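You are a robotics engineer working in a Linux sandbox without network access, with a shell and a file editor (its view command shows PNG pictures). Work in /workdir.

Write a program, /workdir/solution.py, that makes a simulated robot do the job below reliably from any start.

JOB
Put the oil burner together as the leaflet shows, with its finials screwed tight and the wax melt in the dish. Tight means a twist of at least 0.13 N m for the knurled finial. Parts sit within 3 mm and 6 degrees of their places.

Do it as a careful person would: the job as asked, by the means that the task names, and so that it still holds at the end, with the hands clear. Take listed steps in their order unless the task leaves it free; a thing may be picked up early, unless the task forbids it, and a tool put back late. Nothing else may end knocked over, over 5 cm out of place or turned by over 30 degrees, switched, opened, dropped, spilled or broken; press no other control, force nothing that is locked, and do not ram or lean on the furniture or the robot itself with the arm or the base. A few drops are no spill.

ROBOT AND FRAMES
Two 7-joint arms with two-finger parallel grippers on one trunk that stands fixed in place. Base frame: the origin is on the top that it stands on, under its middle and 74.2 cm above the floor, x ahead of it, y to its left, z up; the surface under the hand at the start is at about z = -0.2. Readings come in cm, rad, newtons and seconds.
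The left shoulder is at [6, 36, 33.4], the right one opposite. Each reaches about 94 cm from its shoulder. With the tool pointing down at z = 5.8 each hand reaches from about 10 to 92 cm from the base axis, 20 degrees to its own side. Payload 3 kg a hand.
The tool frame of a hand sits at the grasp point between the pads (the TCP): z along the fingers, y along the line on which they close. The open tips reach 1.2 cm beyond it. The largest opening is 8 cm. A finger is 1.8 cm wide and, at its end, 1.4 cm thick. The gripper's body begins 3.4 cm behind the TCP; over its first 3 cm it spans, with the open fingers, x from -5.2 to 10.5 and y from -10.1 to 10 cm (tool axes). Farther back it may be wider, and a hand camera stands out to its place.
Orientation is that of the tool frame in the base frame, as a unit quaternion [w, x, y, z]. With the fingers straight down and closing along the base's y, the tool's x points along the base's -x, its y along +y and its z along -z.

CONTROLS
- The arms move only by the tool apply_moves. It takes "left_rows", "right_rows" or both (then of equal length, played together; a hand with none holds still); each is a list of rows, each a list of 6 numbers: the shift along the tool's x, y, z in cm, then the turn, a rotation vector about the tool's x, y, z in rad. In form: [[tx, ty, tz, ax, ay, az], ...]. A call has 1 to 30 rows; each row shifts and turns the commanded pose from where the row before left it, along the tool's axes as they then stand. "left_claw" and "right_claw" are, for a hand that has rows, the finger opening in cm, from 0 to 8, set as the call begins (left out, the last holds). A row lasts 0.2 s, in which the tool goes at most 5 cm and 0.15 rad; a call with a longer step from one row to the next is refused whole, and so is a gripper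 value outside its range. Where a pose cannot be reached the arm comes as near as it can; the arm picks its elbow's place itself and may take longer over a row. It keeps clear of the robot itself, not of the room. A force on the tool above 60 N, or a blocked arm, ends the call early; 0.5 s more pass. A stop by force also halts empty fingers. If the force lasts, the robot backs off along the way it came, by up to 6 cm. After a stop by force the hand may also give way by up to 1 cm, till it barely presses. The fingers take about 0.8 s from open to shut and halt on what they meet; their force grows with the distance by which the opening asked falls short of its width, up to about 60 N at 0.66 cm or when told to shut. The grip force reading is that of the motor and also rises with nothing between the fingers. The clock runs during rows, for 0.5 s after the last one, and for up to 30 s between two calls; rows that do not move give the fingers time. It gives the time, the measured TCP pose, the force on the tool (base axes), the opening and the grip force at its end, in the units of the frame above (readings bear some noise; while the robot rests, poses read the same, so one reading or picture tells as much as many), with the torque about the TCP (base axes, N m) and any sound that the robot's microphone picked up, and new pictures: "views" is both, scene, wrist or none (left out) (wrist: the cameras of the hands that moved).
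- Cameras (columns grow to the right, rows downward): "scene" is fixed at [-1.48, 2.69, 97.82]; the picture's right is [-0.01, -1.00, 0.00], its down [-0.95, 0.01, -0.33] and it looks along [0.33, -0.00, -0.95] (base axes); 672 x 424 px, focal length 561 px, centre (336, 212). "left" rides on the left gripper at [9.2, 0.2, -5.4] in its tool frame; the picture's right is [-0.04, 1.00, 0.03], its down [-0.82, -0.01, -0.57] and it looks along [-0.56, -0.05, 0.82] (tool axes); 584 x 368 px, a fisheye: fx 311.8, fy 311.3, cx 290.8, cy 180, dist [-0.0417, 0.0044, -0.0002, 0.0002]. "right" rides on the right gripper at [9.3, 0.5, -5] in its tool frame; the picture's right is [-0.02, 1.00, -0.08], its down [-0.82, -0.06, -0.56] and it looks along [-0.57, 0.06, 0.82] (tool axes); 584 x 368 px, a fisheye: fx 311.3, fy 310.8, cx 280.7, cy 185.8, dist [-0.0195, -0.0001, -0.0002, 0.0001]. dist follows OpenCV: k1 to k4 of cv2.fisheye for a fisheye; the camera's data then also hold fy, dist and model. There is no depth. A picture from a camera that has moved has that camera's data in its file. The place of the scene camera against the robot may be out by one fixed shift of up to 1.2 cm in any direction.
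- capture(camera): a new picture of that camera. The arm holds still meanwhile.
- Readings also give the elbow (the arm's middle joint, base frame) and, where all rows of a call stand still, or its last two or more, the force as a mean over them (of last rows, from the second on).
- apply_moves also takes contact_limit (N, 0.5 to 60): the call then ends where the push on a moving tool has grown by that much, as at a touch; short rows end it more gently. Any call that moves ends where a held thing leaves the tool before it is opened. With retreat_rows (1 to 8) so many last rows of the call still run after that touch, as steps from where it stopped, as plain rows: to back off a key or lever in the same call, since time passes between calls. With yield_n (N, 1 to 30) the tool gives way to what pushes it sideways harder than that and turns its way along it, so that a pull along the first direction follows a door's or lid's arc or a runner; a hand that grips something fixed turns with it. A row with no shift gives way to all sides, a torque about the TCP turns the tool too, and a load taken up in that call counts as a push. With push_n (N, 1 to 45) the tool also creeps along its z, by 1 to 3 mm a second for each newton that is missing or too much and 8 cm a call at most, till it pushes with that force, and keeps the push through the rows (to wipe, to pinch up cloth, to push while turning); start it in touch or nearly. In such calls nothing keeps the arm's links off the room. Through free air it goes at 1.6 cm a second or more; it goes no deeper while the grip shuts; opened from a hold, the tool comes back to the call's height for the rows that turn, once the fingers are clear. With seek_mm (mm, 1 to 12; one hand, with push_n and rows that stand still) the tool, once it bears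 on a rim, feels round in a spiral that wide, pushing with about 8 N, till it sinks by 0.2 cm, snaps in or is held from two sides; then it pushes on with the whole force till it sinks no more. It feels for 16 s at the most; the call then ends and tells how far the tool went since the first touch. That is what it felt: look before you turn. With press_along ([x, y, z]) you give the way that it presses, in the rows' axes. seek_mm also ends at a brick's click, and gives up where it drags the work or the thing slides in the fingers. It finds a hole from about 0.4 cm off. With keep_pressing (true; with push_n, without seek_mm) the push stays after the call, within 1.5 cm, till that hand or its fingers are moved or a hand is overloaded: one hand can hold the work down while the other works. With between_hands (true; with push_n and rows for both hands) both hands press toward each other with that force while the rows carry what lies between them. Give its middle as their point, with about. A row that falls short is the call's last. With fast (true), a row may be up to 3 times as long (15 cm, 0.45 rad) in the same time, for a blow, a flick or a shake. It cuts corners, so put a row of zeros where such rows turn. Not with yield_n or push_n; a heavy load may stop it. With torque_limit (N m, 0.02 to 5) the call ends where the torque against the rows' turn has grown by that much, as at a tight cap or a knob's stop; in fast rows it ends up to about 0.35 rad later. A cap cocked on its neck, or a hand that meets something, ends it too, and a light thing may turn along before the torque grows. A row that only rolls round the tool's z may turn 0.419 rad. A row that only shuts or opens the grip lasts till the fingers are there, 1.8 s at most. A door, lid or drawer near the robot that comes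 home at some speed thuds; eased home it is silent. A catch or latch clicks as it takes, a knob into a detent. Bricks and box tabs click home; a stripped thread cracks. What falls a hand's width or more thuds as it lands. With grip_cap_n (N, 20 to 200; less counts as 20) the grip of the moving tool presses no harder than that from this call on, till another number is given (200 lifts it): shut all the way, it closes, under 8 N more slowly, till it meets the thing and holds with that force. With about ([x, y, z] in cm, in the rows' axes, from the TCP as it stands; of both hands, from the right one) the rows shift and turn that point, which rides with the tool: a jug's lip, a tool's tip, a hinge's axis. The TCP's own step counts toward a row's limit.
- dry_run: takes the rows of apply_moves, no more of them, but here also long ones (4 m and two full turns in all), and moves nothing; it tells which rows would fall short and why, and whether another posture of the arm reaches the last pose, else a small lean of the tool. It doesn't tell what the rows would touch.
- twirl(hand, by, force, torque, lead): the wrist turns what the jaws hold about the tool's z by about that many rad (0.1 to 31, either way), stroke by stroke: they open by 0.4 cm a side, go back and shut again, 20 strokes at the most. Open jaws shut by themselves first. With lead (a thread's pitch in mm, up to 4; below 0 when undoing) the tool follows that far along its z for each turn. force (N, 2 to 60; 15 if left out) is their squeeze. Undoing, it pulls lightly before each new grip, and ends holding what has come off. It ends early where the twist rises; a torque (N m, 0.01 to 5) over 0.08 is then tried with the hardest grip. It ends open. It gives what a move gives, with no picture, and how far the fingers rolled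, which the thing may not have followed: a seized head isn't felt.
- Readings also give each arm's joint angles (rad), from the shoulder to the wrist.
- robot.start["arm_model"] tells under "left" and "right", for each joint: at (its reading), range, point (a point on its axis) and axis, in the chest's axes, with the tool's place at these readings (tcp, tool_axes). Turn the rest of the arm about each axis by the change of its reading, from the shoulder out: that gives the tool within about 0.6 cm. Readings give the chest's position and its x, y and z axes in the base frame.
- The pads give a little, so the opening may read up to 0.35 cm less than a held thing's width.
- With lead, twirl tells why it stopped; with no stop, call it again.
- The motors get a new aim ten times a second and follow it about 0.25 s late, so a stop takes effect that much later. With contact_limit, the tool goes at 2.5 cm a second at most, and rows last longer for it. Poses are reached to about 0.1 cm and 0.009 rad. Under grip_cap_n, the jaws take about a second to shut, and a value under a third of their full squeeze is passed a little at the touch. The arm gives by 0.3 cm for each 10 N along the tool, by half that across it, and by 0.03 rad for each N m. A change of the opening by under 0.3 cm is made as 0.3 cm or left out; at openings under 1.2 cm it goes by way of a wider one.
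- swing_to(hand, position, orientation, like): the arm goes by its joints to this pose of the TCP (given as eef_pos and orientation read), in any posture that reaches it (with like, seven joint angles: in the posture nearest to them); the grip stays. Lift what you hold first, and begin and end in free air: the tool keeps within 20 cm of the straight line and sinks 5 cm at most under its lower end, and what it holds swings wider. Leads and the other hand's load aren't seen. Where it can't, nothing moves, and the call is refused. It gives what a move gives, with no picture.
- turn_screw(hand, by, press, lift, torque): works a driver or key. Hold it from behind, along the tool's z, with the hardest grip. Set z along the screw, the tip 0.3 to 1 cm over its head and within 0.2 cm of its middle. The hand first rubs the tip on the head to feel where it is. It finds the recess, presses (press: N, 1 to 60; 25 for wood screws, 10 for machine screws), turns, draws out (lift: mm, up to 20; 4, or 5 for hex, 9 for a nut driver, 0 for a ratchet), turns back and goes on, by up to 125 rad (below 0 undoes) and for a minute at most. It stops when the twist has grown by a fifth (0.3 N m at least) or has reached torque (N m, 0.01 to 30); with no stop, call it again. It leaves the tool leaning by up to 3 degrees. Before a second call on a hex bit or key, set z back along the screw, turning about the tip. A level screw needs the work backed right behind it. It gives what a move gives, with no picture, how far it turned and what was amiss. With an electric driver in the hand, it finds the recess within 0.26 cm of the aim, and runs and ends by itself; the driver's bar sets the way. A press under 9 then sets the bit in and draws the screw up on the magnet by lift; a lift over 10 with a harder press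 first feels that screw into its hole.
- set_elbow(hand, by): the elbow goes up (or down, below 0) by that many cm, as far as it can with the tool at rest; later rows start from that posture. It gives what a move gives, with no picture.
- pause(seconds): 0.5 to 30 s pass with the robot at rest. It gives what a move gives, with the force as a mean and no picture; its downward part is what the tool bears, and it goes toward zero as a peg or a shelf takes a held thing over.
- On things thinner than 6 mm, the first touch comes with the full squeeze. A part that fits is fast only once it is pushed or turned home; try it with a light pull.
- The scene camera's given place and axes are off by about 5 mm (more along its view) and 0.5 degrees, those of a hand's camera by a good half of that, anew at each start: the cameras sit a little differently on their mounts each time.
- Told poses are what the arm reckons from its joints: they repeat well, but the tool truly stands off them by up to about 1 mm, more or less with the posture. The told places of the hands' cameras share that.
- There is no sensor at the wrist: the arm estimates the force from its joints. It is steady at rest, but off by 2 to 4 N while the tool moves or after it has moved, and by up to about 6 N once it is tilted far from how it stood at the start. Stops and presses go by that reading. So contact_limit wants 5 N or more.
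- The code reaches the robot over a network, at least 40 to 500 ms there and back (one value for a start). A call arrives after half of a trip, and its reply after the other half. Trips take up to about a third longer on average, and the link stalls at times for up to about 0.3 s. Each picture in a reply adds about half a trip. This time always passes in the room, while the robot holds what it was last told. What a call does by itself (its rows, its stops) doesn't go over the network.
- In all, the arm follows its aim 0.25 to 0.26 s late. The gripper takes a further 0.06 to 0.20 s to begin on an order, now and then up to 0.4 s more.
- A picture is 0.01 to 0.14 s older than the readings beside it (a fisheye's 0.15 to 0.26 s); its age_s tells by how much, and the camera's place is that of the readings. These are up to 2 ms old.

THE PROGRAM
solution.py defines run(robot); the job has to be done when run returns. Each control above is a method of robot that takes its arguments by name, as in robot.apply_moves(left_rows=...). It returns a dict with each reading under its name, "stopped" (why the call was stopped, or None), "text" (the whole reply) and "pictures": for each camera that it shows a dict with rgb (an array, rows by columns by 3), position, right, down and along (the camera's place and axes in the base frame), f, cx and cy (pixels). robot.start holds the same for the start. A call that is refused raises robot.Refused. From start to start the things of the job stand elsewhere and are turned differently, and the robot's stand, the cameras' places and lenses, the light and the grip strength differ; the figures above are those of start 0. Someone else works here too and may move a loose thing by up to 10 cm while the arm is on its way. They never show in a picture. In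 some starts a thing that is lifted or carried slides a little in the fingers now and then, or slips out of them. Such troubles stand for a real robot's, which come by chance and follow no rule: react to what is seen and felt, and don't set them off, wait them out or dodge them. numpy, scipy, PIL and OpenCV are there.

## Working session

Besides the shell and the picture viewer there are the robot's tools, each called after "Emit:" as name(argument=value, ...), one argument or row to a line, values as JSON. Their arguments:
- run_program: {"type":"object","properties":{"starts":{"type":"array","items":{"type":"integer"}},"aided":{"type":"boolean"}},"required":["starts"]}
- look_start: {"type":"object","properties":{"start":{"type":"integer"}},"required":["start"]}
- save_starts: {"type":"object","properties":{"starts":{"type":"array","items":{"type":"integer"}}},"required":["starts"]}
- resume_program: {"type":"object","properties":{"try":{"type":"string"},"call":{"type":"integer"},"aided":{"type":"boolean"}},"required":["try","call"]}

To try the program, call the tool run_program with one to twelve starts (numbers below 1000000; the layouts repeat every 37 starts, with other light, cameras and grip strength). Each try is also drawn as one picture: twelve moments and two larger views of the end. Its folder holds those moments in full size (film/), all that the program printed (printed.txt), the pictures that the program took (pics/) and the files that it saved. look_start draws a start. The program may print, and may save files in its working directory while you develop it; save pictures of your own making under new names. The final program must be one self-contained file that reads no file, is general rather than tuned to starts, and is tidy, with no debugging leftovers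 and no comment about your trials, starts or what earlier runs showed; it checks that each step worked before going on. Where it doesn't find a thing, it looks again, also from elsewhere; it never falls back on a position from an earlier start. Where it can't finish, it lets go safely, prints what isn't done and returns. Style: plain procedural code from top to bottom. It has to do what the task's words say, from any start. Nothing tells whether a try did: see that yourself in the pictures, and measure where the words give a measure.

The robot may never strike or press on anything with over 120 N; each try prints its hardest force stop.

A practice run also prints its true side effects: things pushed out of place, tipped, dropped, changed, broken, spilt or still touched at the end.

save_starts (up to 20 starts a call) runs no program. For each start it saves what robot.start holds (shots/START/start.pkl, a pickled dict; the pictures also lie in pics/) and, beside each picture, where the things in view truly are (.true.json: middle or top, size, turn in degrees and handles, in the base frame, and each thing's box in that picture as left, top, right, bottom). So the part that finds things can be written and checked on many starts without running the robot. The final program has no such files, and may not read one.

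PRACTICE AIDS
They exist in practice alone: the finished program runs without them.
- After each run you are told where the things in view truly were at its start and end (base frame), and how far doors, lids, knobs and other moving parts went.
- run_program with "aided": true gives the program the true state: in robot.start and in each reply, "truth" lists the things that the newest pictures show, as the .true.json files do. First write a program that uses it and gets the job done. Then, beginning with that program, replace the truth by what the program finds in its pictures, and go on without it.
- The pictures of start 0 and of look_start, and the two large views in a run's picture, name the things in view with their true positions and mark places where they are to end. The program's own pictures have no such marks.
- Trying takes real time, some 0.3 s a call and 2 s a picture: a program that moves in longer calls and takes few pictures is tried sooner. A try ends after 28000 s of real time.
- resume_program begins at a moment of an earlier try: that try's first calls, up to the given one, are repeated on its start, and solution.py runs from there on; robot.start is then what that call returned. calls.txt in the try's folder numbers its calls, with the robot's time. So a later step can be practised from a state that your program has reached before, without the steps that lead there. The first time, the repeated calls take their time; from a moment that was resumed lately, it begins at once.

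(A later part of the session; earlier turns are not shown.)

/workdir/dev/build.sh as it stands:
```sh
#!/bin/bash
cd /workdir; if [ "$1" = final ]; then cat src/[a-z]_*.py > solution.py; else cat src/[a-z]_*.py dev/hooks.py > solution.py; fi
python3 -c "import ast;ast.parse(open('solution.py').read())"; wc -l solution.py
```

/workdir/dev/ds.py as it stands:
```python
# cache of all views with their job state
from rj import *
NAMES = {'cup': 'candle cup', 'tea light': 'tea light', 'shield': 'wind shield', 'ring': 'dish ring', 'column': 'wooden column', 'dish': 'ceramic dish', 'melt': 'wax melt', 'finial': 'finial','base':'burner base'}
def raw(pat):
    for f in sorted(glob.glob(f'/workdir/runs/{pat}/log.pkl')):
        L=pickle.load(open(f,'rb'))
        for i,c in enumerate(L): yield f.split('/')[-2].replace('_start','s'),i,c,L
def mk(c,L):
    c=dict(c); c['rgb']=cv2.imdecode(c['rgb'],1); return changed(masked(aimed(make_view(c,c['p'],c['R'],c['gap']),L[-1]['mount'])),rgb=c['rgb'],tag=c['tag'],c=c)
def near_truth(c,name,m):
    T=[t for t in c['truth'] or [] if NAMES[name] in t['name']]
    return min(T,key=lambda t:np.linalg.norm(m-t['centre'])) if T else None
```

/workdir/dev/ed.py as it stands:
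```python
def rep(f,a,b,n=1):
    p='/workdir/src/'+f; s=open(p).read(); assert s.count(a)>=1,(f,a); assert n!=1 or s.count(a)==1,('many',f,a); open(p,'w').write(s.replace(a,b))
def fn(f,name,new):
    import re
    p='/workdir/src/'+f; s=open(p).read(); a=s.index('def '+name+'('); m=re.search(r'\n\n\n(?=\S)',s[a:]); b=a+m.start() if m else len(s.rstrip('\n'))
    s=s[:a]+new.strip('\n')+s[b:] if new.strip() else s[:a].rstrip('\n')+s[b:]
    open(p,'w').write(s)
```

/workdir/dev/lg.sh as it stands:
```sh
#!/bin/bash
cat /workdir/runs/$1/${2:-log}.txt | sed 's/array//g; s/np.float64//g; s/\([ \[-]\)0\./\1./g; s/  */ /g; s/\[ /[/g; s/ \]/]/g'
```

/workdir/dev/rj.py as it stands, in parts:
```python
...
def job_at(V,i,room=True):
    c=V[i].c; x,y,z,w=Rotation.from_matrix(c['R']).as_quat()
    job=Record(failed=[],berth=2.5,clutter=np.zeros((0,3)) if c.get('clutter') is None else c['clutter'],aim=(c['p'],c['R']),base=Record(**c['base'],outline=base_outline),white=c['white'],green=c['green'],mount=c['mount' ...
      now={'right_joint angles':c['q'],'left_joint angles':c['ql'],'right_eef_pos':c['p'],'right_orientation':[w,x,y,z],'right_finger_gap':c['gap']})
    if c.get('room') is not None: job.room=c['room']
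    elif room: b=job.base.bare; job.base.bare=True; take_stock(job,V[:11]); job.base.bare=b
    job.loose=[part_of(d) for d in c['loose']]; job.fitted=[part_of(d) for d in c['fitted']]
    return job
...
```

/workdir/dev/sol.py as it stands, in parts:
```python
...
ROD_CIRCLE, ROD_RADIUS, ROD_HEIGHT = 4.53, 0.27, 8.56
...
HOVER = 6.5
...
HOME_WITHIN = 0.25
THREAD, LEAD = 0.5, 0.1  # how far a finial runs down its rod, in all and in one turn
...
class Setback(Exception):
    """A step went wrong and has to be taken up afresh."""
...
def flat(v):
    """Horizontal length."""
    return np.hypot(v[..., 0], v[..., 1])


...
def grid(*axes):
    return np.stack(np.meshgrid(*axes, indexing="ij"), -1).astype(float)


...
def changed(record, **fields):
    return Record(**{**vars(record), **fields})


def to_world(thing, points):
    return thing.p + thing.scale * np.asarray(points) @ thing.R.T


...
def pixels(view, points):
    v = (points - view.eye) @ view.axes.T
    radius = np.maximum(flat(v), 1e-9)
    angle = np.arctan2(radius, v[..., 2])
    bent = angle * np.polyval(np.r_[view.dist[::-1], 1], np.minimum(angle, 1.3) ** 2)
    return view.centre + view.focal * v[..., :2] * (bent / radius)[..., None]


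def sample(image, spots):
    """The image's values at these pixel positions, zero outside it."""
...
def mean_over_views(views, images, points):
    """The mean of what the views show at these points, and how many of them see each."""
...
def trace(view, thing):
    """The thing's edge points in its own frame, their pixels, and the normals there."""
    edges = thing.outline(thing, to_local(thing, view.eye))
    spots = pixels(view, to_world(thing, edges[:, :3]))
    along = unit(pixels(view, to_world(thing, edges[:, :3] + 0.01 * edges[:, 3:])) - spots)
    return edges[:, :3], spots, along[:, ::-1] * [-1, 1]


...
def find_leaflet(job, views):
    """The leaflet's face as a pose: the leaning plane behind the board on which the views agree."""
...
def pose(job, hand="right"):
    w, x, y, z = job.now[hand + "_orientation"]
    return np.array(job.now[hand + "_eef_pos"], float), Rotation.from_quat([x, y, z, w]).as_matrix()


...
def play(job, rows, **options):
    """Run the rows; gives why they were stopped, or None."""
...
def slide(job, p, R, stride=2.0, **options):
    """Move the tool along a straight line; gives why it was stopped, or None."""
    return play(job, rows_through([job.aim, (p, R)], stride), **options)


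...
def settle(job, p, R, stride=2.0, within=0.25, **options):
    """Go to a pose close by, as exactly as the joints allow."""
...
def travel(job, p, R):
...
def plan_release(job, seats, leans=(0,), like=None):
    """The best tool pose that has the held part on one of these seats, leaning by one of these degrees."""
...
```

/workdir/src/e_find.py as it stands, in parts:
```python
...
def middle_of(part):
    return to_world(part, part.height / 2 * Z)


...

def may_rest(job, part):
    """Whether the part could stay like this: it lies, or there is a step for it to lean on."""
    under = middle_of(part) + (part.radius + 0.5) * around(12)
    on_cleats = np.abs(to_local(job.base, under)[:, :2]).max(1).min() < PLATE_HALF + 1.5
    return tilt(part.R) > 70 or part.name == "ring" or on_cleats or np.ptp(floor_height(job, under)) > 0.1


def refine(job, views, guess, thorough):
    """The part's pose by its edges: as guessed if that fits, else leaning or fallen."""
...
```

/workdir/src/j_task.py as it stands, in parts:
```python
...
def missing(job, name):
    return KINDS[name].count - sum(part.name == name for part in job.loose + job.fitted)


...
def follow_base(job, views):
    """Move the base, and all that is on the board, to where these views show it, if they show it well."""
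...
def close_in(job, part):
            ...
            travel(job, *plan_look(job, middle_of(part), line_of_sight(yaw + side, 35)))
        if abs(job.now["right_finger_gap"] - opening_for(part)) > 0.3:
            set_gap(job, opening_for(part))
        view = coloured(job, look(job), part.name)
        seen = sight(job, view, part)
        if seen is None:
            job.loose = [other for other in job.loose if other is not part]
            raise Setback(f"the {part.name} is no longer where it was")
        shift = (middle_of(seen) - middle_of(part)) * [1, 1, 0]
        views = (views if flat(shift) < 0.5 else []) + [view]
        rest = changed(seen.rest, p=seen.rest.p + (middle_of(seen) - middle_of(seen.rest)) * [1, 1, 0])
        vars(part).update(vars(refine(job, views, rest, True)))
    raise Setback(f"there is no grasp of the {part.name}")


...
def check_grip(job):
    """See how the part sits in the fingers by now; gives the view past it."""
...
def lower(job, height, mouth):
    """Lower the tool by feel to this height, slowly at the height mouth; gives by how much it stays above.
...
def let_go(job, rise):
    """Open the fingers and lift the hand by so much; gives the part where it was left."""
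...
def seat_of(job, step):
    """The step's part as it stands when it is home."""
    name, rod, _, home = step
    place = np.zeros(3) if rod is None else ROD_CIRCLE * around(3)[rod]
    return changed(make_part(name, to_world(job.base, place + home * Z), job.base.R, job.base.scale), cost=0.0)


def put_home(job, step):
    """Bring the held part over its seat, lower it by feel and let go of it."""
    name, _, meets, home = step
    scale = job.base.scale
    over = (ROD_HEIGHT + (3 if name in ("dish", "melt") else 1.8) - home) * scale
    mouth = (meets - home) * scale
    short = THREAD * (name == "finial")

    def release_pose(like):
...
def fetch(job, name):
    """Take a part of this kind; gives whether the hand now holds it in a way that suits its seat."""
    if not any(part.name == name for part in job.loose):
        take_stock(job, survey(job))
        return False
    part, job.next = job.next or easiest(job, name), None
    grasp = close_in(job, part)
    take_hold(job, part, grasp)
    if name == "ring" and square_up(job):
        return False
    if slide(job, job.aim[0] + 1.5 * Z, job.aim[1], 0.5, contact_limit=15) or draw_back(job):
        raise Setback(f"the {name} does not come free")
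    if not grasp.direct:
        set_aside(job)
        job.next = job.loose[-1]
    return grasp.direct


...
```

```bash
cd /workdir/dev; cat > x.py <<'E'
from ed import *
fn('j_task.py','put_home','''
def feel_round(job):
    """Press down lightly and feel round in a spiral; gives whether the part was caught before that ran out."""
    began = job.now["clock"]
    play(job, [np.zeros(6)] * 2, push_n=8, seek_mm=3, press_along=(-job.aim[1][2]).tolist())
    return job.now["clock"] - began < 14


def put_home(job, step):
    """Bring the held part over its seat, lower it by feel and let go of it."""
    name, _, meets, home = step
    scale = job.base.scale
    over = (ROD_HEIGHT + (3 if name in ("dish", "melt") else 1.8) - home) * scale
    mouth = (meets - home) * scale
    short = THREAD * (name == "finial")

    def release_pose(like):
        return plan_release(job, [seat_of(job, step)], like=like).poses[0]

    p, R = release_pose(None)
    travel(job, p + over * Z, R)
    for _ in range(3):
        follow_base(job, [check_grip(job)])
        p, R = release_pose(R)
        if pose(job)[0][2] > p[2] + mouth + 4:
            settle(job, p + over * Z, R)
            settle(job, p + (mouth + 1) * Z, R, 0.5, contact_limit=8)
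            check_grip(job)
            p, R = release_pose(R)
        settle(job, p + (mouth + 0.35) * Z, R, 0.4, contact_limit=8)
        above, on_thread = lower(job, p[2] + short, p[2] + mouth), False
        if above > HOME_WITHIN:
            # The part may be home and only have slid in the fingers.
            check_grip(job)
            p, R = release_pose(R)
            above = pose(job)[0][2] - p[2] - short
        if above > (mouth - 0.3 if name in ("column", "ring") else HOME_WITHIN):
            on_thread = feel_round(job) and name == "finial"
            above = lower(job, p[2] + short, p[2] + mouth)
        if (abs(above) < HOME_WITHIN or on_thread) and flat(pose(job)[0] - p) < 0.7:
            let_go(job, max(over, HOVER))
            return
        slide(job, np.r_[job.aim[0][:2], p[2] + mouth + 1.2], R, 0.7)
    raise Setback(f"the {name} does not go home")
''')
rep('j_task.py','''        shift = (middle_of(seen) - middle_of(part)) * [1, 1, 0]
        views = (views if flat(shift) < 0.5 else []) + [view]
        rest = changed(seen.rest, p=seen.rest.p + (middle_of(seen) - middle_of(seen.rest)) * [1, 1, 0])
        vars(part).update(vars(refine(job, views, rest, True)))
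''','''        shift = flat(middle_of(seen) - middle_of(part))
        views = (views if shift < 0.5 else []) + [view]
        fits = [refine(job, views, at_rest(guess), True) for guess in ([seen, part] if 0.1 < shift < 0.5 else [seen])]
        vars(part).update(vars(max(fits, key=lambda fit: fit.rating)))
''')
rep('e_find.py','''def may_rest(job, part):''','''def at_rest(part):
    """The plain resting pose from which the part was fitted, brought under where it is now."""
    return changed(part.rest, p=part.rest.p + (middle_of(part) - middle_of(part.rest)) * [1, 1, 0])


def may_rest(job, part):''')
E
python3 x.py
./lg.sh 025_start27 | grep -B4 -A2 'SETBACK' | cut -c1-140 | head -9; ./lg.sh 025_start27 trace | grep -m1 -B1 'take_hold/set_gap' | sed 's/ q\[[^]]*\]//' | cut -c1-150
```

```text
 shield[40.78 -6.24 2.54] t0 c0.86 e0.57 err[.08 -.14 -.06] T0
79 sight #11 cup[28.2 -8.91 .79] t0 c0.88 e0.79 err[. -.01 -.11] T0
85 sight #12 cup[28.15 -8.92 .79] t0 c0.71 e0.75 err[-.05 -.02 -.11] T0
85 GRASP cup[28.16 -8.91 .79] t0 c0.84 e0.77 err[-.04 -.01 -.11] T0 direct True room 1.50 tilt 10.00 cost .22
92 SETBACK take_hold the fingers missed the cup
96 sight #13 cup[22.47 -12.05 .79] t0 c0.87 e0.75 err[-.03 -.05 -.11] T0
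100 sight #14 cup[22.5 -12.04 .79] t0 c0.87 e0.79 err[. -.04 -.11] T0
34 89.7 take_hold/settle 6[. -.02 1.32 -. -. .] {'contact_limit': 8} p[28.18 -8.87 2.09] F[2.3 2. -.5] M[-.28 .29 .02] g5.7 []
35 92.0 take_hold/set_gap 1[. . . . . .] {'right_claw': .0, 'grip_cap_n': 25} p[28.18 -8.88 2.08] F[2.3 2. -.6] M[-.25 .29 .02] g0.0 []
```

```bash
cd /workdir/dev; ./lg.sh 025_start28 | grep -A22 -m1 'GRASP dish' | grep -v ' base ' | cut -c1-140 | head -14; echo; ./lg.sh 025_start28 | grep -E 'SETBACK|GRASP (column|dish)|ASIDE column' | cut -c1-135 | head -16
```

```text
1136 GRASP dish[45.08 -24.65 .58] t0 c0.90 e0.78 err[-.02 -.05 -.02] T2 direct True room 1.50 tilt .00 cost .28
1144 held 5.38 dish[45.12 -24.63 .58] t0 c0.90 e0.78 err[.02 -.03 -.02] T2
1151 grip #92 [. . .] [. . .] dish[24.38 2.24 14.1] t0 c0.90 e0.78 err[-.02 -.06 .] T3
1157 stop [24.4 2.27 11.35] [1.4, 1.6, -1.6] ['contact_limit'] []
1159 stop [24.37 2.32 11.21] [2.5, 2.5, -1.7] ['contact_limit'] []
1159 lower .32
1160 grip #93 [. . .] [. . .] dish[24.46 2.16 11.36] t0 c0.90 e0.78 err[-.04 -.04 -.04] T6
1166 stop [24.43 2.23 11.22] [.3, 1.8, -.1] ['contact_limit'] []
1168 stop [24.44 2.21 11.2] [1.4, 3.0, -.9] ['contact_limit'] []
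1168 lower .31
1170 grip #94 [. . .] [. . .] dish[24.33 2.08 11.41] t0 c0.90 e0.78 err[-.07 -.02 -.09] T10
1174 stop [24.31 2.24 11.22] [2.8, 3.1, -2.2] ['contact_limit'] []
1176 stop [24.31 2.24 11.21] [3.5, 4.1, -1.8] ['contact_limit'] []
1176 lower .32

251 GRASP column[19.39 15.89 3.92] t0 c0.80 e0.77 err[-.01 -.01 .02] T0 direct True room 1.50 tilt .00 cost .25
260 SETBACK play the column slipped out of the fingers
273 GRASP column[19.57 19.09 3.92] t0 c0.75 e0.69 err[-.03 -.01 .02] T0 direct True room 1.50 tilt .00 cost .27
280 SETBACK take_hold the hand met something on its way
288 GRASP column[19.57 19.09 3.92] t0 c0.61 e0.70 err[-.03 -.01 .02] T0 direct True room 1.50 tilt .00 cost .25
324 GRASP column[18.38 25.55 3.92] t0 c0.94 e0.84 err[-.02 -.05 .02] T0 direct True room 1.50 tilt 10.00 cost .50
324 SETBACK take_hold the arm does not reach the column this way
337 GRASP column[18.4 25.52 3.92] t0 c0.94 e0.82 err[. -.08 .02] T0 direct True room 1.50 tilt 10.00 cost .24
408 GRASP column[19.34 15.86 3.92] t0 c0.88 e0.82 err[-.06 -.04 .02] T0 direct True room 1.50 tilt .00 cost .03
457 SETBACK play the ring slipped out of the fingers
910 SETBACK play the finial slipped out of the fingers
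1136 GRASP dish[45.08 -24.65 .58] t0 c0.90 e0.78 err[-.02 -.05 -.02] T2 direct True room 1.50 tilt .00 cost .28
1187 SETBACK try_step the dish does not go home
1208 GRASP dish[36.21 -10.46 1.41] t0 c0.93 e0.86 err[.01 -.06 .01] T0 direct True room 1.50 tilt .00 cost .31
1218 SETBACK play the dish slipped out of the fingers
1253 GRASP dish[36.59 -10.29 1.41] t0 c0.94 e0.85 err[-.01 -.09 .01] T0 direct True room 1.50 tilt .00 cost .26
```

```bash
cd /workdir/dev; python3 - <<'E'
from ed import *
rep('j_task.py','''    if not any(part.name == name for part in job.loose):
        take_stock''','''    if missing(job, name) and job.next is None:
        take_stock''')
E
cat > slips.sh <<'E'
for d in ../runs/$1; do awk -v r=${d##*/} -v d=$d '/slipped out/{t=$1; n=$5; cmd="awk \x27$2>" t-0.51 " {print $3; exit}\x27 " d "/trace.txt"; cmd|getline w; close(cmd); k=1} /GRASP|SEAT.*True/{if(k&&$0~n){m=$0; sub(/^[^\[]*\[/,"[",m); sub(/ c0.*\] T/," T",m); print r,t,n,w,"->",$1-t,$2,m; k=0}}' $d/log.txt; done | sed "s/\([ \[-]\)0\./\1./g; s/  */ /g; s/_start/s/; s/ direct.*//" | cut -c1-100
E
bash slips.sh '02[045]_*' | head -30
```

```text
020s15 906 dish travel/follow -> 42 GRASP [ 39.9 -34.4 1.4] t0 T0
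020s16 671 finial pick_up/draw_back -> 21 GRASP [ 45.92 -10.09 .88] t119 T118
020s16 773 finial pick_up/draw_back -> 48 GRASP [40.82 -6.37 1.82] t95 T90
020s16 874 finial travel/follow -> 16 GRASP [40.97 -3.53 1.68] t93 T90
020s16 1236 finial pick_up/draw_back -> 45 GRASP [40.48 -6.62 1.79] t0 T0
020s17 842 finial pick_up/draw_back -> 38 GRASP [ 42.93 -10.97 1.7 ] t0 T0
020s30 112 cup pick_up/draw_back -> 61 GRASP [15.58 -2.14 .02] t0 T0
024s19 194 tea travel/follow -> 64 GRASP [ 43.72 -33.75 .87] t0 T0
024s19 1079 dish try_step/fetch -> 42 GRASP [ 24.35 -46.42 .21] t0 T0
024s23 88 cup fetch/draw_back -> 43 GRASP [20.63 -4.77 1.37] t0 T0
024s23 335 column fetch/draw_back -> 6 GRASP [22.18 25.6 4.17] t0 T0
024s30 351 column travel/follow -> 30 GRASP [22.37 24.87 3.55] t0 T0
024s33 1108 dish fetch/draw_back -> 44 GRASP [44.13 -2.08 1.15] t0 T0
024s9 89 cup fetch/draw_back -> 43 GRASP [ 16.03 -17.42 .51] t0 T0
025s21 263 shield fetch/draw_back -> 52 GRASP [ 38.84 -11.16 3.04] t0 T0
025s21 547 ring fetch/draw_back -> 55 GRASP [39.86 15.41 1.61] t0 T0
025s21 659 finial try_step/fetch -> 14 GRASP [ 28.81 -27.42 1.48] t0 T0
025s21 688 finial travel/follow -> 46 GRASP [ 32.97 -39.86 .65] t0 T0
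025s21 982 finial travel/follow -> 12 GRASP [ 43.3 -24.11 1.48] t0 T0
025s21 1313 finial fetch/draw_back -> 49 GRASP [41.42 -9.12 1.2 ] t95 T90
025s26 318 column travel/follow -> 56 GRASP [27.23 22.34 4.23] t0 T0
025s26 423 ring fetch/draw_back -> 43 GRASP [35.5 22.42 1.91] t0 T0
025s28 260 column fetch/draw_back -> 13 GRASP [19.57 19.09 3.92] t0 T0
025s28 457 ring fetch/draw_back -> 37 GRASP [32.01 21.88 1.57] t0 T0
025s28 910 finial try_step/fetch -> 42 GRASP [ 45.42 -30.73 .63] t0 T0
025s28 1218 dish fetch/draw_back -> 35 GRASP [ 36.59 -10.29 1.41] t0 T0
```

```bash
cd /workdir/dev; awk 'length>120{print FILENAME":"FNR": "length}' ../src/*.py; cd ..; dev/build.sh
```

```text
1686 solution.py
```

```bash
cd /workdir/dev; cat > lf.py <<'E'
from ds import *
ims=[];names=[]
for d in sorted(glob.glob('/workdir/runs/02[45]_*')):
    L=pickle.load(open(d+'/log.pkl','rb')); V=[mk(c,L) for c in L[:12]]; job=job_at(V,11); lf=find_leaflet(job,V[:6])
    P=to_world(lf,grid(0,np.linspace(21,-21,420),np.linspace(29.5,0,295))[0].transpose(1,0,2))
    W=sorted(V[:6],key=lambda v:-sample(v.clear,pixels(v,P)).mean())[:2]
    im,n=mean_over_views(W,[v.tone for v in W],P); im=np.clip(im/np.percentile(im,95),0,1)**3*255
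    im=im[...,::-1].astype(np.uint8).copy(); cv2.putText(im,d[-7:],(3,14),0,.5,(0,0,255),1); ims.append(im); names.append((n>0).mean())
o=np.argsort(names)[::-1][:9]
cv2.imwrite('/tmp/a.png',np.vstack([np.hstack([ims[i] for i in o[k:k+3]]) for k in (0,3,6)]))
E
python3 lf.py | head
```

```text
(no output)
```

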